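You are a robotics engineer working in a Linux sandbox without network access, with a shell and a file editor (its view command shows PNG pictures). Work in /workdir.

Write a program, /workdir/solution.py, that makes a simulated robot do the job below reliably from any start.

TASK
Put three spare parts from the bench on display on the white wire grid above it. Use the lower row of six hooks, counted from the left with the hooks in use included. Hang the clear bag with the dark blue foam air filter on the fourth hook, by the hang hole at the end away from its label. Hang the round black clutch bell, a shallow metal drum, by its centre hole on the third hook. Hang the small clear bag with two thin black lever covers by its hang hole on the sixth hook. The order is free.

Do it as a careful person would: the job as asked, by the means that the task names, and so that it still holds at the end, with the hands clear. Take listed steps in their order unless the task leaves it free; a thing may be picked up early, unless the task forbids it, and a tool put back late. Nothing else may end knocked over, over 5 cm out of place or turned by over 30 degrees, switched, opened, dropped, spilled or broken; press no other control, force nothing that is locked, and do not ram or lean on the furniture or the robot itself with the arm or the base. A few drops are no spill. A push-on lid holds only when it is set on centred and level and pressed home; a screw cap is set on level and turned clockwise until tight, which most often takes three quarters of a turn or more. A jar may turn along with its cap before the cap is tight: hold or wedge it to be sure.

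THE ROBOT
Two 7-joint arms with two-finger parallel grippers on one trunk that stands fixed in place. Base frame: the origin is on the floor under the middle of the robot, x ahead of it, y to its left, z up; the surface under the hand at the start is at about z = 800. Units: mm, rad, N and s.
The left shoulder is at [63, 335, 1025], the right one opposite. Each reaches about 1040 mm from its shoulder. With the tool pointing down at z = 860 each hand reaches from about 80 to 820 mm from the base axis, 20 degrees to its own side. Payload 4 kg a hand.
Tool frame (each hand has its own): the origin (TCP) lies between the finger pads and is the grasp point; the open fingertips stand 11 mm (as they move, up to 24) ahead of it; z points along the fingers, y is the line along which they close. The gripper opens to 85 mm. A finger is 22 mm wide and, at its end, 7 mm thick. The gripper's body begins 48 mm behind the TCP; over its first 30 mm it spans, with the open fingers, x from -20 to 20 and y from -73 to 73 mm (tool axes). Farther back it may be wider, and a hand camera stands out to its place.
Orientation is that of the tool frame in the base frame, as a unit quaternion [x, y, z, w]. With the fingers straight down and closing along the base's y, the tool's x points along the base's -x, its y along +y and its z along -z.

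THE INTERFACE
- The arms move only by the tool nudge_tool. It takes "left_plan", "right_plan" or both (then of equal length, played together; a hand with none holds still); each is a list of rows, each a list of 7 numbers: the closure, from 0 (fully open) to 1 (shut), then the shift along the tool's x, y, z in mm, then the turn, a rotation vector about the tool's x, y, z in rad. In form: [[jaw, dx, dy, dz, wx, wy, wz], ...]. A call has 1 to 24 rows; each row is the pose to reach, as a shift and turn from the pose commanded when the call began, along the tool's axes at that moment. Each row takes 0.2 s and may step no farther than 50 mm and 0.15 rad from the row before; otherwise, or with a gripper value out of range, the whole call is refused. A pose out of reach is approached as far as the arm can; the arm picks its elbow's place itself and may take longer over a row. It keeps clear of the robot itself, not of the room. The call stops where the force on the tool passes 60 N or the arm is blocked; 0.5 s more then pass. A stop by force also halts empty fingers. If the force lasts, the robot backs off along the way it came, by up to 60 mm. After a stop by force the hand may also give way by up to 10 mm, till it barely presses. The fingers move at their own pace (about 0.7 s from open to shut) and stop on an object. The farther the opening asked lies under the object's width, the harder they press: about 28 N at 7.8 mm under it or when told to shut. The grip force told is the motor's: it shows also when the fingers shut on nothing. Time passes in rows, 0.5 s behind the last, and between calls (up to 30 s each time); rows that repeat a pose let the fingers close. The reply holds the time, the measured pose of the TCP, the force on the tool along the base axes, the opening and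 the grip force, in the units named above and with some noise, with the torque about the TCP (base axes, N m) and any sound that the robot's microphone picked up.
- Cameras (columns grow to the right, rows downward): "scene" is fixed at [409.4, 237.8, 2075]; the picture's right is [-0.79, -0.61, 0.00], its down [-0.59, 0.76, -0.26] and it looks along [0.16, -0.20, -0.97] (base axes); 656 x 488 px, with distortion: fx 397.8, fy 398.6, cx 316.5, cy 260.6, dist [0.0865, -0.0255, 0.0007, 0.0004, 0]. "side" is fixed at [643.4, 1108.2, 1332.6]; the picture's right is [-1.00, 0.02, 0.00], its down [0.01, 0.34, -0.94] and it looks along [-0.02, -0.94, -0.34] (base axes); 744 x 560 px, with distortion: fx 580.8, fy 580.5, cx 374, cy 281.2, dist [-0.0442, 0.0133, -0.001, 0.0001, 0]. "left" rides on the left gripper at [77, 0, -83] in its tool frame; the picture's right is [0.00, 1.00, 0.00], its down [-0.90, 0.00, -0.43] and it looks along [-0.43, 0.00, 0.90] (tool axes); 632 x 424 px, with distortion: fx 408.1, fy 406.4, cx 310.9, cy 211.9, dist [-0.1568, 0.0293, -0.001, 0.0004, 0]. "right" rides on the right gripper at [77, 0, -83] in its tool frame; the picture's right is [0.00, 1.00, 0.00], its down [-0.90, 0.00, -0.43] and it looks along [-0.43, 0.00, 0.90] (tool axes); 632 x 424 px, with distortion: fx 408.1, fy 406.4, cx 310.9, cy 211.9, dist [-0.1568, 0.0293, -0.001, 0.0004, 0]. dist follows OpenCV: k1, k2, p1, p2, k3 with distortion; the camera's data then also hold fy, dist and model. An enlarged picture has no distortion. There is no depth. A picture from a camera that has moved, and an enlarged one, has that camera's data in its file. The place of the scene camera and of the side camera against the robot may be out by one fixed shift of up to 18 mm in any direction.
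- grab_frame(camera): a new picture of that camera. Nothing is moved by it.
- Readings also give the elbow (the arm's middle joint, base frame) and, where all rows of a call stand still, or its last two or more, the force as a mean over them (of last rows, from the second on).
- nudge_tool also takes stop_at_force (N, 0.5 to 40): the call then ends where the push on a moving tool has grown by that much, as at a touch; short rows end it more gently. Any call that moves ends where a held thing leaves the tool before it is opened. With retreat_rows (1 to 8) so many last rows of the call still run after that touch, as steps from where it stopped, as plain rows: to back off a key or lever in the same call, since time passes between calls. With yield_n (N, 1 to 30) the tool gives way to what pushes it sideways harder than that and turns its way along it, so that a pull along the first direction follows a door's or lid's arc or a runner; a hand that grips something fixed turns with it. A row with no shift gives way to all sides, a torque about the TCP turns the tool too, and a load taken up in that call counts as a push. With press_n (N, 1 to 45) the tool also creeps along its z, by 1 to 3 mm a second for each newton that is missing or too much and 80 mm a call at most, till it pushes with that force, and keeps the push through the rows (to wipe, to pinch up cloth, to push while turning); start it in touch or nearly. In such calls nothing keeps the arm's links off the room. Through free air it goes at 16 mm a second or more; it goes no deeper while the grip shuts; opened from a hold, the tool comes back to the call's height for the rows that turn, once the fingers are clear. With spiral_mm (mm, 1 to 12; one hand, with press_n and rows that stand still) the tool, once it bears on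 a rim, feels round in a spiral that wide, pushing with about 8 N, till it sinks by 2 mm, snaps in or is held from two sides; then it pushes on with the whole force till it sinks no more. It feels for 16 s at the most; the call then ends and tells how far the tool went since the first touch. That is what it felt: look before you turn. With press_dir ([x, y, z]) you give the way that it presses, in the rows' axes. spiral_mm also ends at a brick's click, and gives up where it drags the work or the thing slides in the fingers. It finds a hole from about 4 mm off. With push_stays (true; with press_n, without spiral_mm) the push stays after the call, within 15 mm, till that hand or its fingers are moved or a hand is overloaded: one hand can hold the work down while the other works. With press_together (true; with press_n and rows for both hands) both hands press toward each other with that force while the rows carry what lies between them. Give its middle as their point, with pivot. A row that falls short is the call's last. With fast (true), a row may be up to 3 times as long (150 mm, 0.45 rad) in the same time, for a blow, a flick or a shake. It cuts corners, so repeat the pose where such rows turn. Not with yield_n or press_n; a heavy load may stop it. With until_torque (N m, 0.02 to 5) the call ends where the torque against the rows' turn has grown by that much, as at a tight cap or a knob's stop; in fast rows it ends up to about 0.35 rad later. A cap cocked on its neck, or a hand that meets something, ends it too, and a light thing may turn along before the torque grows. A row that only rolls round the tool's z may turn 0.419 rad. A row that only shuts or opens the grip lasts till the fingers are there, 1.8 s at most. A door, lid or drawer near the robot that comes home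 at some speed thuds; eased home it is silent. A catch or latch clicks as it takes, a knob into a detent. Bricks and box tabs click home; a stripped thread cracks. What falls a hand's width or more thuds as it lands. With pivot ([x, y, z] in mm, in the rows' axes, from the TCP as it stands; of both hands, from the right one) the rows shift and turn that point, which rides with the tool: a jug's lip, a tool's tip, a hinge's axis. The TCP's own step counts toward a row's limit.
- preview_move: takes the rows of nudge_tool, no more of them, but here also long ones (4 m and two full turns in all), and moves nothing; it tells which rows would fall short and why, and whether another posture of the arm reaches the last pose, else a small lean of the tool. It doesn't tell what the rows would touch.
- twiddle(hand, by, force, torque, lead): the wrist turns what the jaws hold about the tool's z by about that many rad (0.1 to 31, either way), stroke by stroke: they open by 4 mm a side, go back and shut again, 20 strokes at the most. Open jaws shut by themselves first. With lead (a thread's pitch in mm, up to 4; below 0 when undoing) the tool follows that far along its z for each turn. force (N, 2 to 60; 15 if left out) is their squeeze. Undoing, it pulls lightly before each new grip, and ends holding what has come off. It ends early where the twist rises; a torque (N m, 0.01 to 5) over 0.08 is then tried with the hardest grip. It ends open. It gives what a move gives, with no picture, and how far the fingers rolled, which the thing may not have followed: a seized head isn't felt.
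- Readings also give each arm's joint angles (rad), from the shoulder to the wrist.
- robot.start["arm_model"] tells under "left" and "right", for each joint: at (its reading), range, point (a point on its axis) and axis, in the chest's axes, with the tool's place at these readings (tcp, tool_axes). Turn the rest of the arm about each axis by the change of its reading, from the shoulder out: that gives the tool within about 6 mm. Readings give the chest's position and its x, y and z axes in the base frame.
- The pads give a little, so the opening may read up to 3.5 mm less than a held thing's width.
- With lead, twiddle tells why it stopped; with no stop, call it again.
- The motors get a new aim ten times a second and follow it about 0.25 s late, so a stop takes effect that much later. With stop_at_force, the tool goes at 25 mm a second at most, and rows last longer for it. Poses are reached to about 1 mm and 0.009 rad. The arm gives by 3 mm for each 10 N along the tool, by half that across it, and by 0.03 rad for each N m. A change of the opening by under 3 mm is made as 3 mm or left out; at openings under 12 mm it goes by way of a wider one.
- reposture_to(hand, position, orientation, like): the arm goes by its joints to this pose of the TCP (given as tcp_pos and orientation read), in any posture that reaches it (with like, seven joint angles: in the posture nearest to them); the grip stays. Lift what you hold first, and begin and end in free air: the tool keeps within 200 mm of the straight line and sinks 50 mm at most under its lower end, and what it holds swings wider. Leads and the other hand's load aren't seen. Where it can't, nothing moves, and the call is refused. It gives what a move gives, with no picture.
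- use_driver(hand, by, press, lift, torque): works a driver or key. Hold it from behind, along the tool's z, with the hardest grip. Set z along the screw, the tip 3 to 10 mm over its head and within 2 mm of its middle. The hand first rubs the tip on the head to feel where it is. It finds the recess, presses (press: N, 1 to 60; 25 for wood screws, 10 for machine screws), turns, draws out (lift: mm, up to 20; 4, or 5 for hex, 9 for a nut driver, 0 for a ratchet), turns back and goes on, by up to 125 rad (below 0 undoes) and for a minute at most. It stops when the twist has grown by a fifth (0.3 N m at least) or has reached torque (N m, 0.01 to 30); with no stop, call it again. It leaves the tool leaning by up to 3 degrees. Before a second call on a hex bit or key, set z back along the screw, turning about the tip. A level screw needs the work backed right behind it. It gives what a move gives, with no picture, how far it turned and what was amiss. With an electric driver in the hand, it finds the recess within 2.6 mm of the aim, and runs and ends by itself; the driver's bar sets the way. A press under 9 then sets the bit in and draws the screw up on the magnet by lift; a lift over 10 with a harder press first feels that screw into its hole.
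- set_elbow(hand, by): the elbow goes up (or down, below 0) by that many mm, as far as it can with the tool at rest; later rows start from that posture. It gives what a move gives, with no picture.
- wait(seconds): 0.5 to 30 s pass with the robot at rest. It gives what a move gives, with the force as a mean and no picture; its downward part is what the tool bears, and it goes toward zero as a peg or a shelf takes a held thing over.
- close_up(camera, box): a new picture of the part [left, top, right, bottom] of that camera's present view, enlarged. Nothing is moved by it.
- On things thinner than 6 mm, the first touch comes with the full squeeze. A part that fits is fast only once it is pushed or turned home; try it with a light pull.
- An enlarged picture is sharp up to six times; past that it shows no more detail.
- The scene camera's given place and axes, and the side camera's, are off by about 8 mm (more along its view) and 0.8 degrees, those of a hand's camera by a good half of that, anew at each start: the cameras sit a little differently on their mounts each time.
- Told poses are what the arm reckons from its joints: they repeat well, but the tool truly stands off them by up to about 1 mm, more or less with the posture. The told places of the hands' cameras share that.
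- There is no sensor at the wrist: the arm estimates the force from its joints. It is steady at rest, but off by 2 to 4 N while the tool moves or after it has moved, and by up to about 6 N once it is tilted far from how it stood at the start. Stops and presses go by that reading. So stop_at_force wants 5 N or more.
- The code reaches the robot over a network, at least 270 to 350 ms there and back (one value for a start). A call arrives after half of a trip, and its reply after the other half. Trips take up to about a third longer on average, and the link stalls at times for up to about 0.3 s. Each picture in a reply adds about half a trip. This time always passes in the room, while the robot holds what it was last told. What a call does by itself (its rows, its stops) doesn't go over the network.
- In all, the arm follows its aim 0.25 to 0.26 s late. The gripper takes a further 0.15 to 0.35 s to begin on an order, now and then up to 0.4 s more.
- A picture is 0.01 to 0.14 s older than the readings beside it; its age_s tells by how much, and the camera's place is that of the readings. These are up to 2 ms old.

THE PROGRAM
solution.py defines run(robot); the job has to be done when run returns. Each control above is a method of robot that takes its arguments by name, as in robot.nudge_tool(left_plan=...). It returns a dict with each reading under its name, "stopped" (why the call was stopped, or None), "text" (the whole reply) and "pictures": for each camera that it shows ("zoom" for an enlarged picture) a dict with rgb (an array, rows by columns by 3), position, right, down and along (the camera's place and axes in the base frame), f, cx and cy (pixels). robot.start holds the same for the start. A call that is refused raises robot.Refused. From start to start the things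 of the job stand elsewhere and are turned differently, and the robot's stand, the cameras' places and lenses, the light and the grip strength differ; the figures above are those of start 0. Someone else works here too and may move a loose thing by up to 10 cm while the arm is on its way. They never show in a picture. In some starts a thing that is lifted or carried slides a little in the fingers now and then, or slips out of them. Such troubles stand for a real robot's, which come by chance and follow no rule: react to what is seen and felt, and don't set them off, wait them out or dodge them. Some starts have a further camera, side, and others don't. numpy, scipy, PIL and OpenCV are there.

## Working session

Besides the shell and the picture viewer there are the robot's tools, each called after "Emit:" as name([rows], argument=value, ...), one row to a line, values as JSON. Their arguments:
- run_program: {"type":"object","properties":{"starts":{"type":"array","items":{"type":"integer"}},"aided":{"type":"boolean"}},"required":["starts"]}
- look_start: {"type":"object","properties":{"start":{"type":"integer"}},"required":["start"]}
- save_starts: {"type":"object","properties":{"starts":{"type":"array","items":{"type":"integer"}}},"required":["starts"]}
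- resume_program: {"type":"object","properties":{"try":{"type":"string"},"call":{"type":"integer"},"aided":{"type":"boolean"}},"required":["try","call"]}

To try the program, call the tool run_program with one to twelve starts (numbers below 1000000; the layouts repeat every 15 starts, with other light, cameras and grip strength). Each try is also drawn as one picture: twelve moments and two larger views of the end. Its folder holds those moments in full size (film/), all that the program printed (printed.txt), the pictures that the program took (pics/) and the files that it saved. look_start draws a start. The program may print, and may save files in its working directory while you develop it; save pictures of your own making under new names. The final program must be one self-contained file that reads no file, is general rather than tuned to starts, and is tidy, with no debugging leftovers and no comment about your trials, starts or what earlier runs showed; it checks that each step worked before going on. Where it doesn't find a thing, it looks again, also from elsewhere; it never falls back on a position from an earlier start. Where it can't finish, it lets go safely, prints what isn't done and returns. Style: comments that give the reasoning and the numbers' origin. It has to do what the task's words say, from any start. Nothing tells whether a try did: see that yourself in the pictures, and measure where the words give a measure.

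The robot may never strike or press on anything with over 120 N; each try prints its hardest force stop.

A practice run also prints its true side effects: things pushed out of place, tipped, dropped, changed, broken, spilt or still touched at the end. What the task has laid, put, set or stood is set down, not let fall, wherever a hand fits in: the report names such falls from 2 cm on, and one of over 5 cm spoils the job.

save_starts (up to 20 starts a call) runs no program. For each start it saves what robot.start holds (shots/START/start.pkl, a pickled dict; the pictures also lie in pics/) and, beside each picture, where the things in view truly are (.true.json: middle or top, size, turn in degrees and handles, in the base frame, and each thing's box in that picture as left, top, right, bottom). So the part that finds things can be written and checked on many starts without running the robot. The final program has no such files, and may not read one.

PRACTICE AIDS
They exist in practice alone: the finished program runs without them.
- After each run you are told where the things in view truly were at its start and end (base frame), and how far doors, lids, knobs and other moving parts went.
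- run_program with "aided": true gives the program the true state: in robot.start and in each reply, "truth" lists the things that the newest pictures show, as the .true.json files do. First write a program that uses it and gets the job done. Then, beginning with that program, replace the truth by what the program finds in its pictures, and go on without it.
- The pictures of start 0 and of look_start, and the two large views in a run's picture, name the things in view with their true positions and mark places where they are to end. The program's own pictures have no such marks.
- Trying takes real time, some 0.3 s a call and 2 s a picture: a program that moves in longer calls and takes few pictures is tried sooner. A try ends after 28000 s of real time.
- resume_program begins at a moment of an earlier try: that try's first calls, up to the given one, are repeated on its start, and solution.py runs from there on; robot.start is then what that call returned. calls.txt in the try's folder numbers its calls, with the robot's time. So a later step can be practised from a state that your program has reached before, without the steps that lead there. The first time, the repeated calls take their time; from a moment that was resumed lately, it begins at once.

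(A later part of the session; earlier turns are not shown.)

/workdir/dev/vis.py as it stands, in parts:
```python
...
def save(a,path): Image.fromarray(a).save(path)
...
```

View /tmp/b.png

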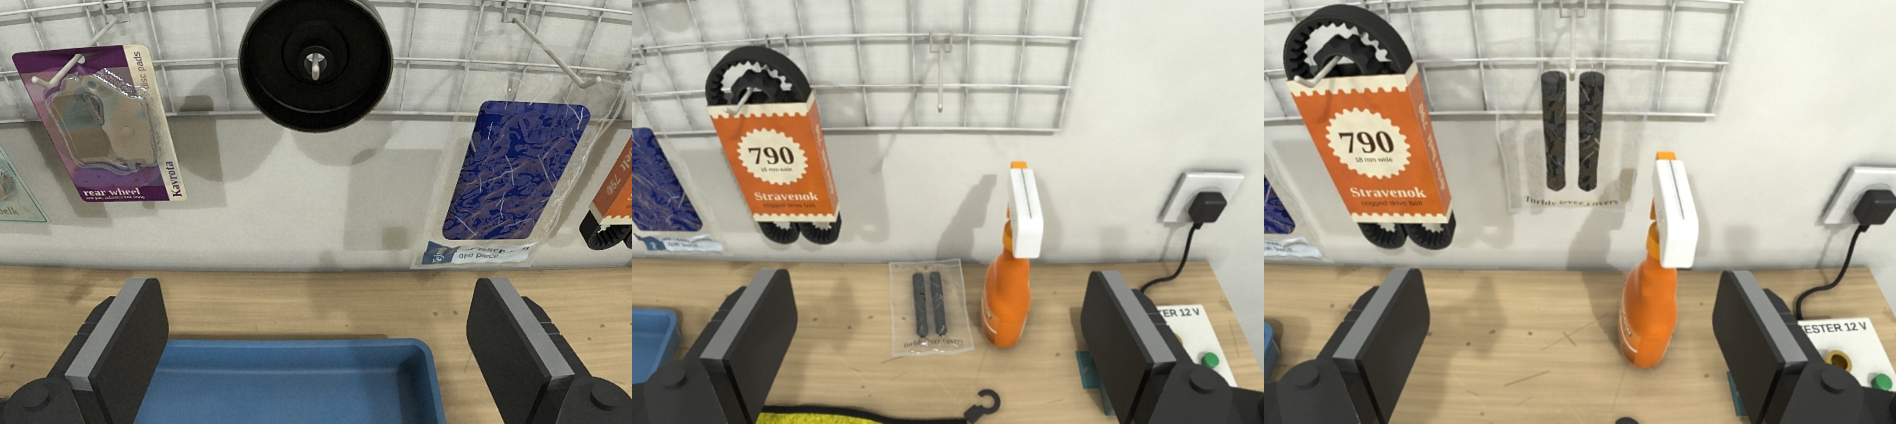

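Emit:
run_program(starts=[51012,51013,51014,730001,730003,730005,730007,730009,730011,730012,730013,730014])

```text
start 51012: the program ran to its end; ended at 361 s after 176 calls; force stops 0; side effects: none; picture: runs/042_start51012/film.png
truly, at the start (base frame, mm): air filter pack middle [531.0, 360.0, 808.0], turned -90.0 degrees; fourth lower bench hook top [980.0, 125.0, 1130.0], turned -90.0 degrees; clutch bell middle [379.0, 152.0, 812.0], turned -83.0 degrees; third lower bench hook top [980.0, 275.0, 1130.0], turned -90.0 degrees; lever cover pack middle [436.0, -46.0, 808.0], turned -15.0 degrees; sixth lower bench hook top [980.0, -175.0, 1130.0], turned -90.0 degrees
truly, at the end (base frame, mm): air filter pack middle [965.0, 125.0, 1027.0], turned -90.0 degrees; fourth lower bench hook top [980.0, 125.0, 1130.0], turned -90.0 degrees; clutch bell middle [961.0, 274.0, 1123.0], turned -90.0 degrees; third lower bench hook top [980.0, 275.0, 1130.0], turned -90.0 degrees; lever cover pack middle [965.0, -175.0, 1065.0], turned -90.0 degrees; sixth lower bench hook top [980.0, -175.0, 1130.0], turned -90.0 degrees; front brake pad pack middle [542.0, 506.0, 805.0], turned -87.0 degrees; blackened bulb middle [650.0, -496.0, 832.0], turned 180.0 degrees; indicator bulb middle [650.0, -461.0, 832.0], turned 180.0 degrees; indicator bulb middle [650.0, -426.0, 832.0], turned 180.0 degrees; bulb rack middle [650.0, -480.0, 812.0], turned 180.0 degrees; 743 drive belt pack middle [572.0, 211.0, 811.0], turned -83.0 degrees
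truly, parts that move: plugs drawer slides from 0 (shut) to 330 (open) mm: 0 at the start, 0 to 0 on the way, 0 at the end; sundries drawer slides from 0 (shut) to 330 (open) mm: 0 at the start, 0 to 0 on the way, 0 at the end; tester power switch turns from -12 (shut) to 12 (open) degrees: -12 at the start, -12 to -12 on the way, -12 at the end; degreaser spray bottle trigger turns from 0 (shut) to 20 (open) degrees: -0 at the start, -0 to -0 on the way, -0 at the end; test button slides from 0 (shut) to 4 (open) mm: -0 at the start, -0 to -0 on the way, -0 at the end
the bag with the air filter: seen hanging on hook 4
the clutch bell: seen hanging on hook 3
the bag of lever covers: seen hanging on hook 6

start 51013: the program ran to its end; ended at 376 s after 187 calls; force stops 0; side effects: none; picture: runs/042_start51013/film.png
truly, at the start (base frame, mm): air filter pack middle [583.0, 310.0, 808.0], turned -90.0 degrees; fourth lower bench hook top [980.0, 75.0, 1130.0], turned -90.0 degrees; clutch bell middle [312.0, 451.0, 812.0], turned 71.0 degrees; third lower bench hook top [980.0, 225.0, 1130.0], turned -90.0 degrees; lever cover pack middle [356.0, -67.0, 808.0], turned -15.0 degrees; sixth lower bench hook top [980.0, -225.0, 1130.0], turned -90.0 degrees
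truly, at the end (base frame, mm): air filter pack middle [965.0, 75.0, 1027.0], turned -90.0 degrees; fourth lower bench hook top [980.0, 75.0, 1130.0], turned -90.0 degrees; clutch bell middle [960.0, 225.0, 1123.0], turned 90.0 degrees; third lower bench hook top [980.0, 225.0, 1130.0], turned -90.0 degrees; lever cover pack middle [965.0, -225.0, 1065.0], turned -90.0 degrees; sixth lower bench hook top [980.0, -225.0, 1130.0], turned -90.0 degrees; front brake pad pack middle [594.0, 456.0, 805.0], turned -87.0 degrees; indicator bulb middle [650.0, -476.0, 832.0], turned 180.0 degrees; bearing pack middle [586.0, 609.0, 806.0], turned -93.0 degrees; indicator bulb middle [650.0, -511.0, 832.0], turned 180.0 degrees; blackened bulb middle [650.0, -546.0, 832.0], turned 180.0 degrees; bulb rack middle [650.0, -530.0, 812.0], turned 180.0 degrees
truly, parts that move: plugs drawer slides from 0 (shut) to 330 (open) mm: 0 at the start, 0 to 0 on the way, 0 at the end; sundries drawer slides from 0 (shut) to 330 (open) mm: 0 at the start, 0 to 0 on the way, 0 at the end; degreaser spray bottle trigger turns from 0 (shut) to 20 (open) degrees: -0 at the start, -0 to -0 on the way, -0 at the end; tester power switch turns from -12 (shut) to 12 (open) degrees: -12 at the start, -12 to -12 on the way, -12 at the end; test button slides from 0 (shut) to 4 (open) mm: -0 at the start, -0 to -0 on the way, -0 at the end
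the bag with the air filter: seen hanging on hook 4
the clutch bell: seen hanging on hook 3
the bag of lever covers: seen hanging on hook 6

start 51014: the program ran to its end; ended at 371 s after 180 calls; force stops 0; side effects: none; picture: runs/042_start51014/film.png
truly, at the start (base frame, mm): air filter pack middle [523.0, 310.0, 808.0], turned -90.0 degrees; fourth lower bench hook top [980.0, 75.0, 1130.0], turned -90.0 degrees; clutch bell middle [308.0, 345.0, 812.0], turned -110.0 degrees; third lower bench hook top [980.0, 225.0, 1130.0], turned -90.0 degrees; lever cover pack middle [434.0, -38.0, 808.0], turned 109.0 degrees; sixth lower bench hook top [980.0, -225.0, 1130.0], turned -90.0 degrees
truly, at the end (base frame, mm): air filter pack middle [965.0, 75.0, 1027.0], turned -90.0 degrees; fourth lower bench hook top [980.0, 75.0, 1130.0], turned -90.0 degrees; clutch bell middle [962.0, 224.0, 1123.0], turned -90.0 degrees; third lower bench hook top [980.0, 225.0, 1130.0], turned -90.0 degrees; lever cover pack middle [964.0, -225.0, 1065.0], turned -90.0 degrees; sixth lower bench hook top [980.0, -225.0, 1130.0], turned -90.0 degrees; front brake pad pack middle [534.0, 456.0, 805.0], turned -87.0 degrees; bearing pack middle [526.0, 609.0, 806.0], turned -93.0 degrees; indicator bulb middle [650.0, -476.0, 832.0], turned 180.0 degrees; indicator bulb middle [650.0, -511.0, 832.0], turned 180.0 degrees; blackened bulb middle [650.0, -546.0, 832.0], turned 180.0 degrees; bulb rack middle [650.0, -530.0, 812.0], turned 180.0 degrees; stock slip pad middle [502.0, 780.0, 804.0], turned -87.0 degrees
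truly, parts that move: plugs drawer slides from 0 (shut) to 330 (open) mm: 0 at the start, 0 to 0 on the way, 0 at the end; sundries drawer slides from 0 (shut) to 330 (open) mm: 0 at the start, 0 to 0 on the way, 0 at the end; degreaser spray bottle trigger turns from 0 (shut) to 20 (open) degrees: -0 at the start, -0 to -0 on the way, -0 at the end; tester power switch turns from -12 (shut) to 12 (open) degrees: -12 at the start, -12 to -12 on the way, -12 at the end; test button slides from 0 (shut) to 4 (open) mm: -0 at the start, -0 to -0 on the way, -0 at the end; brakes drawer slides from 0 (shut) to 330 (open) mm: 0 at the start, 0 to 0 on the way, 0 at the end
the bag with the air filter: seen hanging on hook 4
the clutch bell: seen hanging on hook 3
the bag of lever covers: seen hanging on hook 6

start 730001: the program ran to its end; ended at 384 s after 190 calls; force stops 0; side effects: none; picture: runs/042_start730001/film.png
truly, at the start (base frame, mm): air filter pack middle [524.0, 310.0, 808.0], turned -90.0 degrees; fourth lower bench hook top [980.0, 75.0, 1130.0], turned -90.0 degrees; clutch bell middle [317.0, 320.0, 812.0], turned -47.0 degrees; third lower bench hook top [980.0, 225.0, 1130.0], turned -90.0 degrees; lever cover pack middle [353.0, 116.0, 808.0], turned -33.0 degrees; sixth lower bench hook top [980.0, -225.0, 1130.0], turned -90.0 degrees
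truly, at the end (base frame, mm): air filter pack middle [965.0, 75.0, 1027.0], turned -90.0 degrees; fourth lower bench hook top [980.0, 75.0, 1130.0], turned -90.0 degrees; clutch bell middle [961.0, 225.0, 1123.0], turned -90.0 degrees; third lower bench hook top [980.0, 225.0, 1130.0], turned -90.0 degrees; lever cover pack middle [932.0, -225.0, 1065.0], turned -92.0 degrees; sixth lower bench hook top [980.0, -225.0, 1130.0], turned -90.0 degrees; front brake pad pack middle [535.0, 456.0, 805.0], turned -87.0 degrees; bearing pack middle [527.0, 609.0, 806.0], turned -93.0 degrees; indicator bulb middle [650.0, -476.0, 832.0], turned 180.0 degrees; indicator bulb middle [650.0, -511.0, 832.0], turned 180.0 degrees; blackened bulb middle [650.0, -546.0, 832.0], turned 180.0 degrees; bulb rack middle [650.0, -530.0, 812.0], turned 180.0 degrees; stock slip pad middle [503.0, 780.0, 804.0], turned -87.0 degrees
truly, parts that move: plugs drawer slides from 0 (shut) to 330 (open) mm: 0 at the start, 0 to 0 on the way, 0 at the end; sundries drawer slides from 0 (shut) to 330 (open) mm: 0 at the start, 0 to 0 on the way, 0 at the end; degreaser spray bottle trigger turns from 0 (shut) to 20 (open) degrees: -0 at the start, -0 to -0 on the way, -0 at the end; tester power switch turns from -12 (shut) to 12 (open) degrees: -12 at the start, -12 to -12 on the way, -12 at the end; test button slides from 0 (shut) to 4 (open) mm: -0 at the start, -0 to -0 on the way, -0 at the end
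the bag with the air filter: it no longer lay under the hand
the bag with the air filter: seen hanging on hook 4
the clutch bell: seen hanging on hook 3
the bag of lever covers: it was not in the fingers
the bag of lever covers: seen hanging on hook 6

start 730003: the program ran to its end; ended at 399 s after 191 calls; force stops 0; side effects: none; picture: runs/042_start730003/film.png
truly, at the start (base frame, mm): air filter pack middle [583.0, 310.0, 808.0], turned -90.0 degrees; fourth lower bench hook top [980.0, 75.0, 1130.0], turned -90.0 degrees; clutch bell middle [312.0, 451.0, 812.0], turned 71.0 degrees; third lower bench hook top [980.0, 225.0, 1130.0], turned -90.0 degrees; lever cover pack middle [356.0, -67.0, 808.0], turned -15.0 degrees; sixth lower bench hook top [980.0, -225.0, 1130.0], turned -90.0 degrees
truly, at the end (base frame, mm): air filter pack middle [965.0, 75.0, 1027.0], turned -90.0 degrees; fourth lower bench hook top [980.0, 75.0, 1130.0], turned -90.0 degrees; clutch bell middle [962.0, 225.0, 1123.0], turned 90.0 degrees; third lower bench hook top [980.0, 225.0, 1130.0], turned -90.0 degrees; lever cover pack middle [963.0, -225.0, 1065.0], turned -90.0 degrees; sixth lower bench hook top [980.0, -225.0, 1130.0], turned -90.0 degrees; front brake pad pack middle [594.0, 456.0, 805.0], turned -87.0 degrees; bearing pack middle [586.0, 609.0, 806.0], turned -93.0 degrees; indicator bulb middle [650.0, -476.0, 832.0], turned 180.0 degrees; indicator bulb middle [650.0, -511.0, 832.0], turned 180.0 degrees; blackened bulb middle [650.0, -546.0, 832.0], turned 180.0 degrees; bulb rack middle [650.0, -530.0, 812.0], turned 180.0 degrees
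truly, parts that move: plugs drawer slides from 0 (shut) to 330 (open) mm: 0 at the start, 0 to 0 on the way, 0 at the end; sundries drawer slides from 0 (shut) to 330 (open) mm: 0 at the start, 0 to 0 on the way, 0 at the end; degreaser spray bottle trigger turns from 0 (shut) to 20 (open) degrees: -0 at the start, -0 to -0 on the way, -0 at the end; tester power switch turns from -12 (shut) to 12 (open) degrees: -12 at the start, -12 to -12 on the way, -12 at the end; test button slides from 0 (shut) to 4 (open) mm: -0 at the start, -0 to -0 on the way, -0 at the end; brakes drawer slides from 0 (shut) to 330 (open) mm: 0 at the start, 0 to 0 on the way, 0 at the end
the bag with the air filter: it no longer lay under the hand
the bag with the air filter: seen hanging on hook 4
the clutch bell: seen hanging on hook 3
the bag of lever covers: seen hanging on hook 6

start 730005: the program ran to its end; ended at 380 s after 188 calls; force stops 0; side effects: none; picture: runs/042_start730005/film.png
truly, at the start (base frame, mm): air filter pack middle [546.0, 310.0, 808.0], turned -90.0 degrees; fourth lower bench hook top [980.0, 75.0, 1130.0], turned -90.0 degrees; clutch bell middle [331.0, 458.0, 812.0], turned 50.0 degrees; third lower bench hook top [980.0, 225.0, 1130.0], turned -90.0 degrees; lever cover pack middle [322.0, -79.0, 808.0], turned -111.0 degrees; sixth lower bench hook top [980.0, -225.0, 1130.0], turned -90.0 degrees
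truly, at the end (base frame, mm): air filter pack middle [964.0, 75.0, 1027.0], turned -90.0 degrees; fourth lower bench hook top [980.0, 75.0, 1130.0], turned -90.0 degrees; clutch bell middle [961.0, 225.0, 1123.0], turned 91.0 degrees; third lower bench hook top [980.0, 225.0, 1130.0], turned -90.0 degrees; lever cover pack middle [965.0, -225.0, 1065.0], turned -90.0 degrees; sixth lower bench hook top [980.0, -225.0, 1130.0], turned -90.0 degrees; front brake pad pack middle [557.0, 456.0, 805.0], turned -87.0 degrees; bearing pack middle [549.0, 609.0, 806.0], turned -93.0 degrees; indicator bulb middle [650.0, -476.0, 832.0], turned 180.0 degrees; indicator bulb middle [650.0, -511.0, 832.0], turned 180.0 degrees; blackened bulb middle [650.0, -546.0, 832.0], turned 180.0 degrees; bulb rack middle [650.0, -530.0, 812.0], turned 180.0 degrees
truly, parts that move: plugs drawer slides from 0 (shut) to 330 (open) mm: 0 at the start, 0 to 0 on the way, 0 at the end; sundries drawer slides from 0 (shut) to 330 (open) mm: 0 at the start, 0 to 0 on the way, 0 at the end; degreaser spray bottle trigger turns from 0 (shut) to 20 (open) degrees: -0 at the start, -0 to -0 on the way, -0 at the end; tester power switch turns from -12 (shut) to 12 (open) degrees: -12 at the start, -12 to -12 on the way, -12 at the end; test button slides from 0 (shut) to 4 (open) mm: -0 at the start, -0 to -0 on the way, -0 at the end; brakes drawer slides from 0 (shut) to 330 (open) mm: 0 at the start, 0 to 0 on the way, 0 at the end
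the bag with the air filter: seen hanging on hook 4
the clutch bell: seen hanging on hook 3
the bag of lever covers: seen hanging on hook 6

start 730007: the program ran to its end; ended at 403 s after 206 calls; force stops 0; side effects: none; picture: runs/042_start730007/film.png
truly, at the start (base frame, mm): air filter pack middle [625.0, 360.0, 808.0], turned -90.0 degrees; fourth lower bench hook top [1030.0, 125.0, 1130.0], turned -90.0 degrees; clutch bell middle [401.0, 407.0, 812.0], turned -115.0 degrees; third lower bench hook top [1030.0, 275.0, 1130.0], turned -90.0 degrees; lever cover pack middle [371.0, 181.0, 808.0], turned -10.0 degrees; sixth lower bench hook top [1030.0, -175.0, 1130.0], turned -90.0 degrees
truly, at the end (base frame, mm): air filter pack middle [1016.0, 125.0, 1027.0], turned -90.0 degrees; fourth lower bench hook top [1030.0, 125.0, 1130.0], turned -90.0 degrees; clutch bell middle [1011.0, 275.0, 1123.0], turned -90.0 degrees; third lower bench hook top [1030.0, 275.0, 1130.0], turned -90.0 degrees; lever cover pack middle [1015.0, -175.0, 1065.0], turned -90.0 degrees; sixth lower bench hook top [1030.0, -175.0, 1130.0], turned -90.0 degrees; front brake pad pack middle [636.0, 506.0, 805.0], turned -87.0 degrees; blackened bulb middle [700.0, -497.0, 832.0], turned 180.0 degrees; indicator bulb middle [700.0, -462.0, 832.0], turned 180.0 degrees; indicator bulb middle [700.0, -427.0, 832.0], turned 180.0 degrees; bearing pack middle [628.0, 659.0, 806.0], turned -93.0 degrees; bulb rack middle [700.0, -480.0, 812.0], turned 180.0 degrees
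truly, parts that move: plugs drawer slides from 0 (shut) to 330 (open) mm: 0 at the start, 0 to 0 on the way, 0 at the end; sundries drawer slides from 0 (shut) to 330 (open) mm: 0 at the start, 0 to 0 on the way, 0 at the end; tester power switch turns from -12 (shut) to 12 (open) degrees: -12 at the start, -12 to -12 on the way, -12 at the end; degreaser spray bottle trigger turns from 0 (shut) to 20 (open) degrees: -0 at the start, -0 to -0 on the way, -0 at the end; test button slides from 0 (shut) to 4 (open) mm: -0 at the start, -0 to -0 on the way, -0 at the end
the bag with the air filter: seen hanging on hook 4
the clutch bell: seen hanging on hook 3
the bag of lever covers: it was not in the fingers
the bag of lever covers: seen hanging on hook 6

start 730009: the program ran to its end; ended at 367 s after 179 calls; force stops 0; side effects: none; picture: runs/042_start730009/film.png
truly, at the start (base frame, mm): air filter pack middle [517.0, 310.0, 808.0], turned -90.0 degrees; fourth lower bench hook top [980.0, 75.0, 1130.0], turned -90.0 degrees; clutch bell middle [293.0, 363.0, 812.0], turned 15.0 degrees; third lower bench hook top [980.0, 225.0, 1130.0], turned -90.0 degrees; lever cover pack middle [383.0, -109.0, 808.0], turned -11.0 degrees; sixth lower bench hook top [980.0, -225.0, 1130.0], turned -90.0 degrees; 743 drive belt pack middle [558.0, 161.0, 811.0], turned -83.0 degrees
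truly, at the end (base frame, mm): air filter pack middle [965.0, 75.0, 1027.0], turned -90.0 degrees; fourth lower bench hook top [980.0, 75.0, 1130.0], turned -90.0 degrees; clutch bell middle [962.0, 225.0, 1123.0], turned 89.0 degrees; third lower bench hook top [980.0, 225.0, 1130.0], turned -90.0 degrees; lever cover pack middle [963.0, -225.0, 1065.0], turned -90.0 degrees; sixth lower bench hook top [980.0, -225.0, 1130.0], turned -90.0 degrees; front brake pad pack middle [528.0, 456.0, 805.0], turned -87.0 degrees; bearing pack middle [520.0, 609.0, 806.0], turned -93.0 degrees; indicator bulb middle [650.0, -476.0, 832.0], turned 180.0 degrees; indicator bulb middle [650.0, -511.0, 832.0], turned 180.0 degrees; blackened bulb middle [650.0, -546.0, 832.0], turned 180.0 degrees; bulb rack middle [650.0, -530.0, 812.0], turned 180.0 degrees; stock slip pad middle [496.0, 780.0, 804.0], turned -87.0 degrees
truly, parts that move: plugs drawer slides from 0 (shut) to 330 (open) mm: 0 at the start, 0 to 0 on the way, 0 at the end; sundries drawer slides from 0 (shut) to 330 (open) mm: 0 at the start, 0 to 0 on the way, 0 at the end; degreaser spray bottle trigger turns from 0 (shut) to 20 (open) degrees: -0 at the start, -0 to -0 on the way, -0 at the end; tester power switch turns from -12 (shut) to 12 (open) degrees: -12 at the start, -12 to -12 on the way, -12 at the end; test button slides from 0 (shut) to 4 (open) mm: -0 at the start, -0 to -0 on the way, -0 at the end
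the bag with the air filter: seen hanging on hook 4
the clutch bell: seen hanging on hook 3
the bag of lever covers: seen hanging on hook 6

start 730011: the program ran to its end; ended at 435 s after 208 calls; force stops 0; side effects: none; picture: runs/042_start730011/film.png
truly, at the start (base frame, mm): air filter pack middle [623.0, 260.0, 808.0], turned -90.0 degrees; fourth lower bench hook top [1030.0, 25.0, 1130.0], turned -90.0 degrees; clutch bell middle [486.0, 42.0, 812.0], turned -166.0 degrees; third lower bench hook top [1030.0, 175.0, 1130.0], turned -90.0 degrees; lever cover pack middle [421.0, -134.0, 808.0], turned 86.0 degrees; sixth lower bench hook top [1030.0, -275.0, 1130.0], turned -90.0 degrees
truly, at the end (base frame, mm): air filter pack middle [1015.0, 25.0, 1027.0], turned -90.0 degrees; fourth lower bench hook top [1030.0, 25.0, 1130.0], turned -90.0 degrees; clutch bell middle [1011.0, 175.0, 1123.0], turned -89.0 degrees; third lower bench hook top [1030.0, 175.0, 1130.0], turned -90.0 degrees; lever cover pack middle [1015.0, -275.0, 1065.0], turned -90.0 degrees; sixth lower bench hook top [1030.0, -275.0, 1130.0], turned -90.0 degrees; bearing pack middle [626.0, 559.0, 806.0], turned -93.0 degrees; front brake pad pack middle [634.0, 406.0, 805.0], turned -87.0 degrees; indicator bulb middle [700.0, -527.0, 832.0], turned 180.0 degrees; indicator bulb middle [700.0, -562.0, 832.0], turned 180.0 degrees; blackened bulb middle [700.0, -597.0, 832.0], turned 180.0 degrees; bulb rack middle [700.0, -580.0, 812.0], turned 180.0 degrees; sundries drawer middle [493.0, -382.0, 679.0], slid to 0.0 (shut 0.0, open 330.0)
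truly, parts that move: sundries drawer slides from 0 (shut) to 330 (open) mm: 0 at the start, 0 to 0 on the way, 0 at the end; plugs drawer slides from 0 (shut) to 330 (open) mm: 0 at the start, 0 to 0 on the way, 0 at the end; brakes drawer slides from 0 (shut) to 330 (open) mm: 0 at the start, 0 to 0 on the way, 0 at the end; degreaser spray bottle trigger turns from 0 (shut) to 20 (open) degrees: -0 at the start, -0 to -0 on the way, -0 at the end; tester power switch turns from -12 (shut) to 12 (open) degrees: -12 at the start, -12 to -12 on the way, -12 at the end; test button slides from 0 (shut) to 4 (open) mm: -0 at the start, -0 to -0 on the way, -0 at the end
the bag with the air filter: seen hanging on hook 4
the clutch bell: it was not in the fingers
the clutch bell: it no longer lay under the hand
the clutch bell: seen hanging on hook 3
the bag of lever covers: seen hanging on hook 6

start 730012: the program ran to its end; ended at 420 s after 210 calls; force stops 0; side effects: none; picture: runs/042_start730012/film.png
truly, at the start (base frame, mm): air filter pack middle [532.0, 310.0, 808.0], turned -90.0 degrees; fourth lower bench hook top [980.0, 75.0, 1130.0], turned -90.0 degrees; clutch bell middle [340.0, 463.0, 812.0], turned 45.0 degrees; third lower bench hook top [980.0, 225.0, 1130.0], turned -90.0 degrees; lever cover pack middle [350.0, -64.0, 808.0], turned -52.0 degrees; sixth lower bench hook top [980.0, -225.0, 1130.0], turned -90.0 degrees
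truly, at the end (base frame, mm): air filter pack middle [963.0, 75.0, 1027.0], turned -90.0 degrees; fourth lower bench hook top [980.0, 75.0, 1130.0], turned -90.0 degrees; clutch bell middle [961.0, 225.0, 1123.0], turned 91.0 degrees; third lower bench hook top [980.0, 225.0, 1130.0], turned -90.0 degrees; lever cover pack middle [965.0, -225.0, 1065.0], turned -90.0 degrees; sixth lower bench hook top [980.0, -225.0, 1130.0], turned -90.0 degrees; front brake pad pack middle [543.0, 456.0, 805.0], turned -87.0 degrees; bearing pack middle [535.0, 609.0, 806.0], turned -93.0 degrees; indicator bulb middle [650.0, -476.0, 832.0], turned 180.0 degrees; indicator bulb middle [650.0, -511.0, 832.0], turned 180.0 degrees; blackened bulb middle [650.0, -546.0, 832.0], turned 180.0 degrees; bulb rack middle [650.0, -530.0, 812.0], turned 180.0 degrees
truly, parts that move: plugs drawer slides from 0 (shut) to 330 (open) mm: 0 at the start, 0 to 0 on the way, 0 at the end; sundries drawer slides from 0 (shut) to 330 (open) mm: 0 at the start, 0 to 0 on the way, 0 at the end; degreaser spray bottle trigger turns from 0 (shut) to 20 (open) degrees: -0 at the start, -0 to -0 on the way, -0 at the end; tester power switch turns from -12 (shut) to 12 (open) degrees: -12 at the start, -12 to -12 on the way, -12 at the end; test button slides from 0 (shut) to 4 (open) mm: -0 at the start, -0 to -0 on the way, -0 at the end
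the bag with the air filter: it no longer lay under the hand
the bag with the air filter: seen hanging on hook 4
the clutch bell: seen hanging on hook 3
the bag of lever covers: it was not in the fingers
the bag of lever covers: seen hanging on hook 6

start 730013: the program ran to its end; ended at 392 s after 181 calls; force stops 0; side effects: none; picture: runs/042_start730013/film.png
truly, at the start (base frame, mm): air filter pack middle [520.0, 360.0, 808.0], turned -90.0 degrees; fourth lower bench hook top [980.0, 125.0, 1130.0], turned -90.0 degrees; clutch bell middle [312.0, 379.0, 812.0], turned 71.0 degrees; third lower bench hook top [980.0, 275.0, 1130.0], turned -90.0 degrees; lever cover pack middle [430.0, 44.0, 808.0], turned 169.0 degrees; sixth lower bench hook top [980.0, -175.0, 1130.0], turned -90.0 degrees
truly, at the end (base frame, mm): air filter pack middle [965.0, 125.0, 1027.0], turned -90.0 degrees; fourth lower bench hook top [980.0, 125.0, 1130.0], turned -90.0 degrees; clutch bell middle [961.0, 275.0, 1123.0], turned 91.0 degrees; third lower bench hook top [980.0, 275.0, 1130.0], turned -90.0 degrees; lever cover pack middle [965.0, -175.0, 1065.0], turned -90.0 degrees; sixth lower bench hook top [980.0, -175.0, 1130.0], turned -90.0 degrees; front brake pad pack middle [531.0, 506.0, 805.0], turned -87.0 degrees; bearing pack middle [523.0, 659.0, 806.0], turned -93.0 degrees; blackened bulb middle [650.0, -496.0, 832.0], turned 180.0 degrees; indicator bulb middle [650.0, -461.0, 832.0], turned 180.0 degrees; indicator bulb middle [650.0, -426.0, 832.0], turned 180.0 degrees; bulb rack middle [650.0, -480.0, 812.0], turned 180.0 degrees; 743 drive belt pack middle [561.0, 211.0, 811.0], turned -83.0 degrees
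truly, parts that move: plugs drawer slides from 0 (shut) to 330 (open) mm: 0 at the start, 0 to 0 on the way, 0 at the end; sundries drawer slides from 0 (shut) to 330 (open) mm: 0 at the start, 0 to 0 on the way, 0 at the end; tester power switch turns from -12 (shut) to 12 (open) degrees: -12 at the start, -12 to -12 on the way, -12 at the end; degreaser spray bottle trigger turns from 0 (shut) to 20 (open) degrees: -0 at the start, -0 to -0 on the way, -0 at the end; test button slides from 0 (shut) to 4 (open) mm: -0 at the start, -0 to -0 on the way, -0 at the end
the bag with the air filter: seen hanging on hook 4
the clutch bell: seen hanging on hook 3
the bag of lever covers: seen hanging on hook 6

start 730014: the program ran to its end; ended at 439 s after 219 calls; force stops 0; side effects: none; picture: runs/042_start730014/film.png
truly, at the start (base frame, mm): air filter pack middle [526.0, 260.0, 808.0], turned -90.0 degrees; fourth lower bench hook top [980.0, 25.0, 1130.0], turned -90.0 degrees; clutch bell middle [380.0, 32.0, 812.0], turned 164.0 degrees; third lower bench hook top [980.0, 175.0, 1130.0], turned -90.0 degrees; lever cover pack middle [316.0, -174.0, 808.0], turned 169.0 degrees; sixth lower bench hook top [980.0, -275.0, 1130.0], turned -90.0 degrees; 743 drive belt pack middle [567.0, 111.0, 811.0], turned -83.0 degrees
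truly, at the end (base frame, mm): air filter pack middle [965.0, 25.0, 1027.0], turned -90.0 degrees; fourth lower bench hook top [980.0, 25.0, 1130.0], turned -90.0 degrees; clutch bell middle [961.0, 175.0, 1123.0], turned -90.0 degrees; third lower bench hook top [980.0, 175.0, 1130.0], turned -90.0 degrees; lever cover pack middle [964.0, -275.0, 1065.0], turned -90.0 degrees; sixth lower bench hook top [980.0, -275.0, 1130.0], turned -90.0 degrees; bearing pack middle [529.0, 559.0, 806.0], turned -93.0 degrees; front brake pad pack middle [537.0, 406.0, 805.0], turned -87.0 degrees; indicator bulb middle [650.0, -526.0, 832.0], turned 180.0 degrees; indicator bulb middle [650.0, -561.0, 832.0], turned 180.0 degrees; blackened bulb middle [650.0, -596.0, 832.0], turned 180.0 degrees; stock slip pad middle [505.0, 730.0, 804.0], turned -87.0 degrees; bulb rack middle [650.0, -580.0, 812.0], turned 180.0 degrees
truly, parts that move: sundries drawer slides from 0 (shut) to 330 (open) mm: 0 at the start, 0 to 0 on the way, 0 at the end; plugs drawer slides from 0 (shut) to 330 (open) mm: 0 at the start, 0 to 0 on the way, 0 at the end; brakes drawer slides from 0 (shut) to 330 (open) mm: 0 at the start, 0 to 0 on the way, 0 at the end; degreaser spray bottle trigger turns from 0 (shut) to 20 (open) degrees: -0 at the start, -0 to -0 on the way, -0 at the end; tester power switch turns from -12 (shut) to 12 (open) degrees: -12 at the start, -12 to -12 on the way, -12 at the end; test button slides from 0 (shut) to 4 (open) mm: -0 at the start, -0 to -0 on the way, -0 at the end
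the bag with the air filter: seen hanging on hook 4
the clutch bell: it was not in the fingers
the clutch bell: seen hanging on hook 3
the bag of lever covers: it was not in the fingers
the bag of lever covers: seen hanging on hook 6
```

```bash
cd /workdir; ls runs/042_start730001 runs/042_start730001/pics | tail -40; cat runs/042_start730001/printed.txt; cat src/*.py | diff - solution.py && echo same; wc -l solution.py
```

```text
175_zoom.json
175_zoom.png
177_zoom.json
177_zoom.png
179_zoom.json
179_zoom.png
181_zoom.json
181_zoom.png
184_zoom.json
184_zoom.png
188_right.json
188_right.png
189_zoom.json
189_zoom.png
191_right.json
191_right.png
194_right.json
194_right.png
195_zoom.json
195_zoom.png
197_right.json
197_right.png
198_zoom.json
198_zoom.png
200_right.json
200_right.png
204_right.json
204_right.png
208_right.json
208_right.png
210_right.json
210_right.png
212_right.json
212_right.png
214_right.json
214_right.png
217_right.json
217_right.png
222_right.json
222_right.png
the bag with the air filter: it no longer lay under the hand
the bag with the air filter: seen hanging on hook 4
the clutch bell: seen hanging on hook 3
the bag of lever covers: it was not in the fingers
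the bag of lever covers: seen hanging on hook 6
same
1306 solution.py
```

View /workdir/runs/042_start730001/pics/222_right.png

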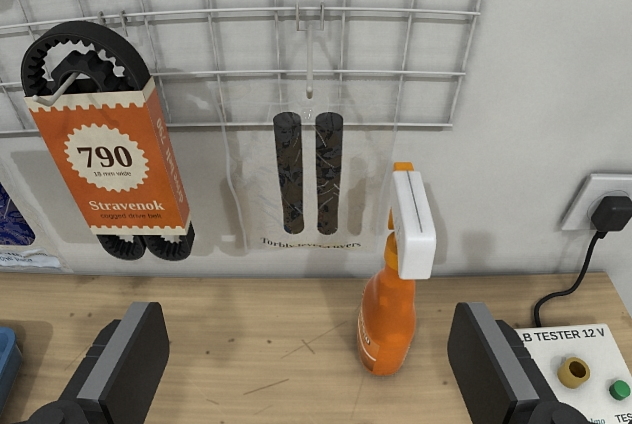

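```bash
cd /workdir; ls runs/042_start730001 runs/042_start730001/film; tail -45 runs/042_start730001/calls.txt | cut -c1-220
```

```text
runs/042_start730001:
calls.txt
film
film.png
pics
printed.txt
solution.py

runs/042_start730001/film:
00_0s.png
01_25s.png
02_57s.png
03_85s.png
04_102s.png
05_123s.png
06_154s.png
07_183s.png
08_218s.png
09_258s.png
10_328s.png
11_384s.png
146 302.4 s close_up
147 303.8 s nudge_tool
148 304.2 s close_up
149 305.8 s nudge_tool
150 306.2 s close_up
151 307.6 s nudge_tool
152 308.1 s close_up
153 310.4 s nudge_tool
154 314.7 s nudge_tool
155 316.7 s reposture_to
156 317.1 s grab_frame
157 318.4 s close_up
158 322.6 s reposture_to
159 323.0 s grab_frame
160 328.1 s reposture_to
161 328.5 s grab_frame
162 329.7 s close_up
163 333.6 s reposture_to
164 333.9 s grab_frame
165 335.1 s close_up
166 341.7 s nudge_tool
167 342.1 s grab_frame
168 343.4 s nudge_tool
169 345.6 s nudge_tool
170 346.0 s grab_frame
171 347.3 s nudge_tool
172 349.8 s nudge_tool
173 351.5 s nudge_tool
174 351.9 s grab_frame
175 355.8 s reposture_to
176 356.1 s grab_frame
177 360.5 s nudge_tool
178 360.9 s grab_frame
179 362.3 s nudge_tool
180 362.6 s grab_frame
181 365.6 s nudge_tool
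182 366.0 s grab_frame
183 367.9 s nudge_tool
184 369.1 s nudge_tool
185 370.6 s nudge_tool
186 372.9 s nudge_tool
187 373.3 s grab_frame
188 375.1 s nudge_tool
189 379.2 s nudge_tool
190 383.5 s reposture_to
```

```bash
cd /workdir; python3 -c "
from PIL import Image, ImageDraw
n=['188','191','194','197','200','204','208','210','212','214','217','222']
W,H=474,318
im=Image.new('RGB',(W*4,H*3))
for i,k in enumerate(n):
    p=Image.open(f'runs/042_start730001/pics/{k}_right.png').convert('RGB').resize((W,H))
    ImageDraw.Draw(p).text((5,5),k,fill=(255,0,0))
    im.paste(p,((i%4)*W,(i//4)*H))
im.save('/tmp/final_730001.png')
"; grep -n "not in the fingers" -B25 -A8 solution.py | head -120
```

```text
1067-    """Grasp the part and lift it. Returns its pose in the hand."""
1068-    arm.closure = 1 - part.gape / 85
1069-    # The fingertips stop 25 mm over the top of the part for a last look.
1070-    if arm.move(where @ pose((part.rest - part.floor + 25) * Z) @ grasp, stop_at_force=15):
1071-        raise Trouble("the hand did not get to it")
1072-    where = still_there(arm, part, where)
1073-    # The grip is only as deep as the bag's seam lets it be, so the depth is felt, not reckoned.
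1074-    arm.move(where @ pose(22 * Z) @ grasp, step=15)
1075-    touched = arm.move(where @ pose(-14 * Z) @ grasp, step=8, stop_at_force=6)
1076-    if not touched or (inv(where) @ arm.pose)[2, 3] > grasp[2, 3] + 6:
1077-        raise Trouble("the fingers did not get down beside it")
1078-    still_there(arm, part, where)
1079-    # The tips swing forward as they shut.
1080-    swing = fingertip(part.width) - fingertip(part.gape)
1081-    arm.move(pose((swing + part.spare) * where[:3, 2]) @ arm.aim)
1082-    arm.grip(0)
1083-    check_grip(arm, part)
1084-    arm.move(arm.within_reach(pose(LIFT * Z) @ arm.aim), step=20)
1085-    # The pads centre the part and set it square.
1086-    return inv(pose((swing + max(part.spare, 0)) * Z) @ grasp)
1087-
1088-
1089-def check_grip(arm, part):
1090-    """The pads give, so the opening may read up to 3.5 mm off the width."""
1091-    if abs(arm.opening - part.width) > 4:
1092:        raise Trouble("it was not in the fingers")
1093-
1094-
1095-def look_in_hand(arm, part, held):
1096-    """The part's present pose in the hand, or None if it does not show clearly."""
1097-    view = arm.look()
1098-    check_grip(arm, part)
1099-    where, share = part.fit_held(view, view.tool @ held)
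1100-    return inv(view.tool) @ where if share > SURE else None
```

View /tmp/final_730001.png

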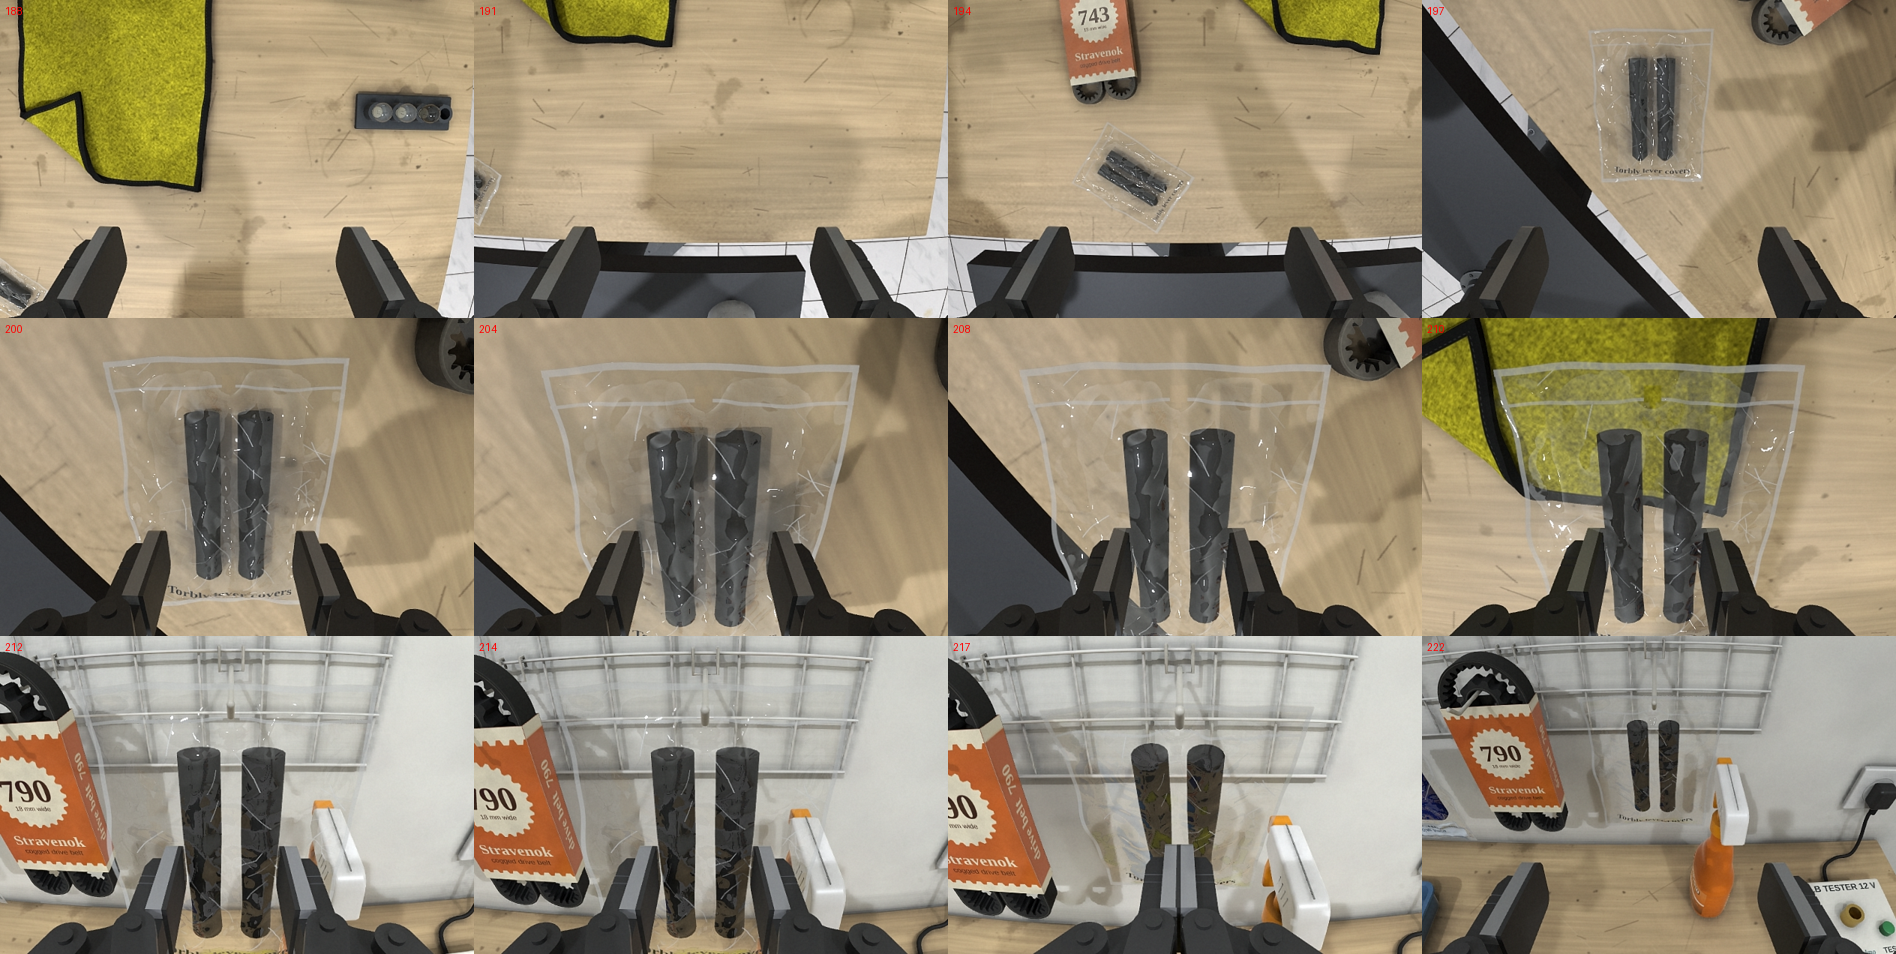

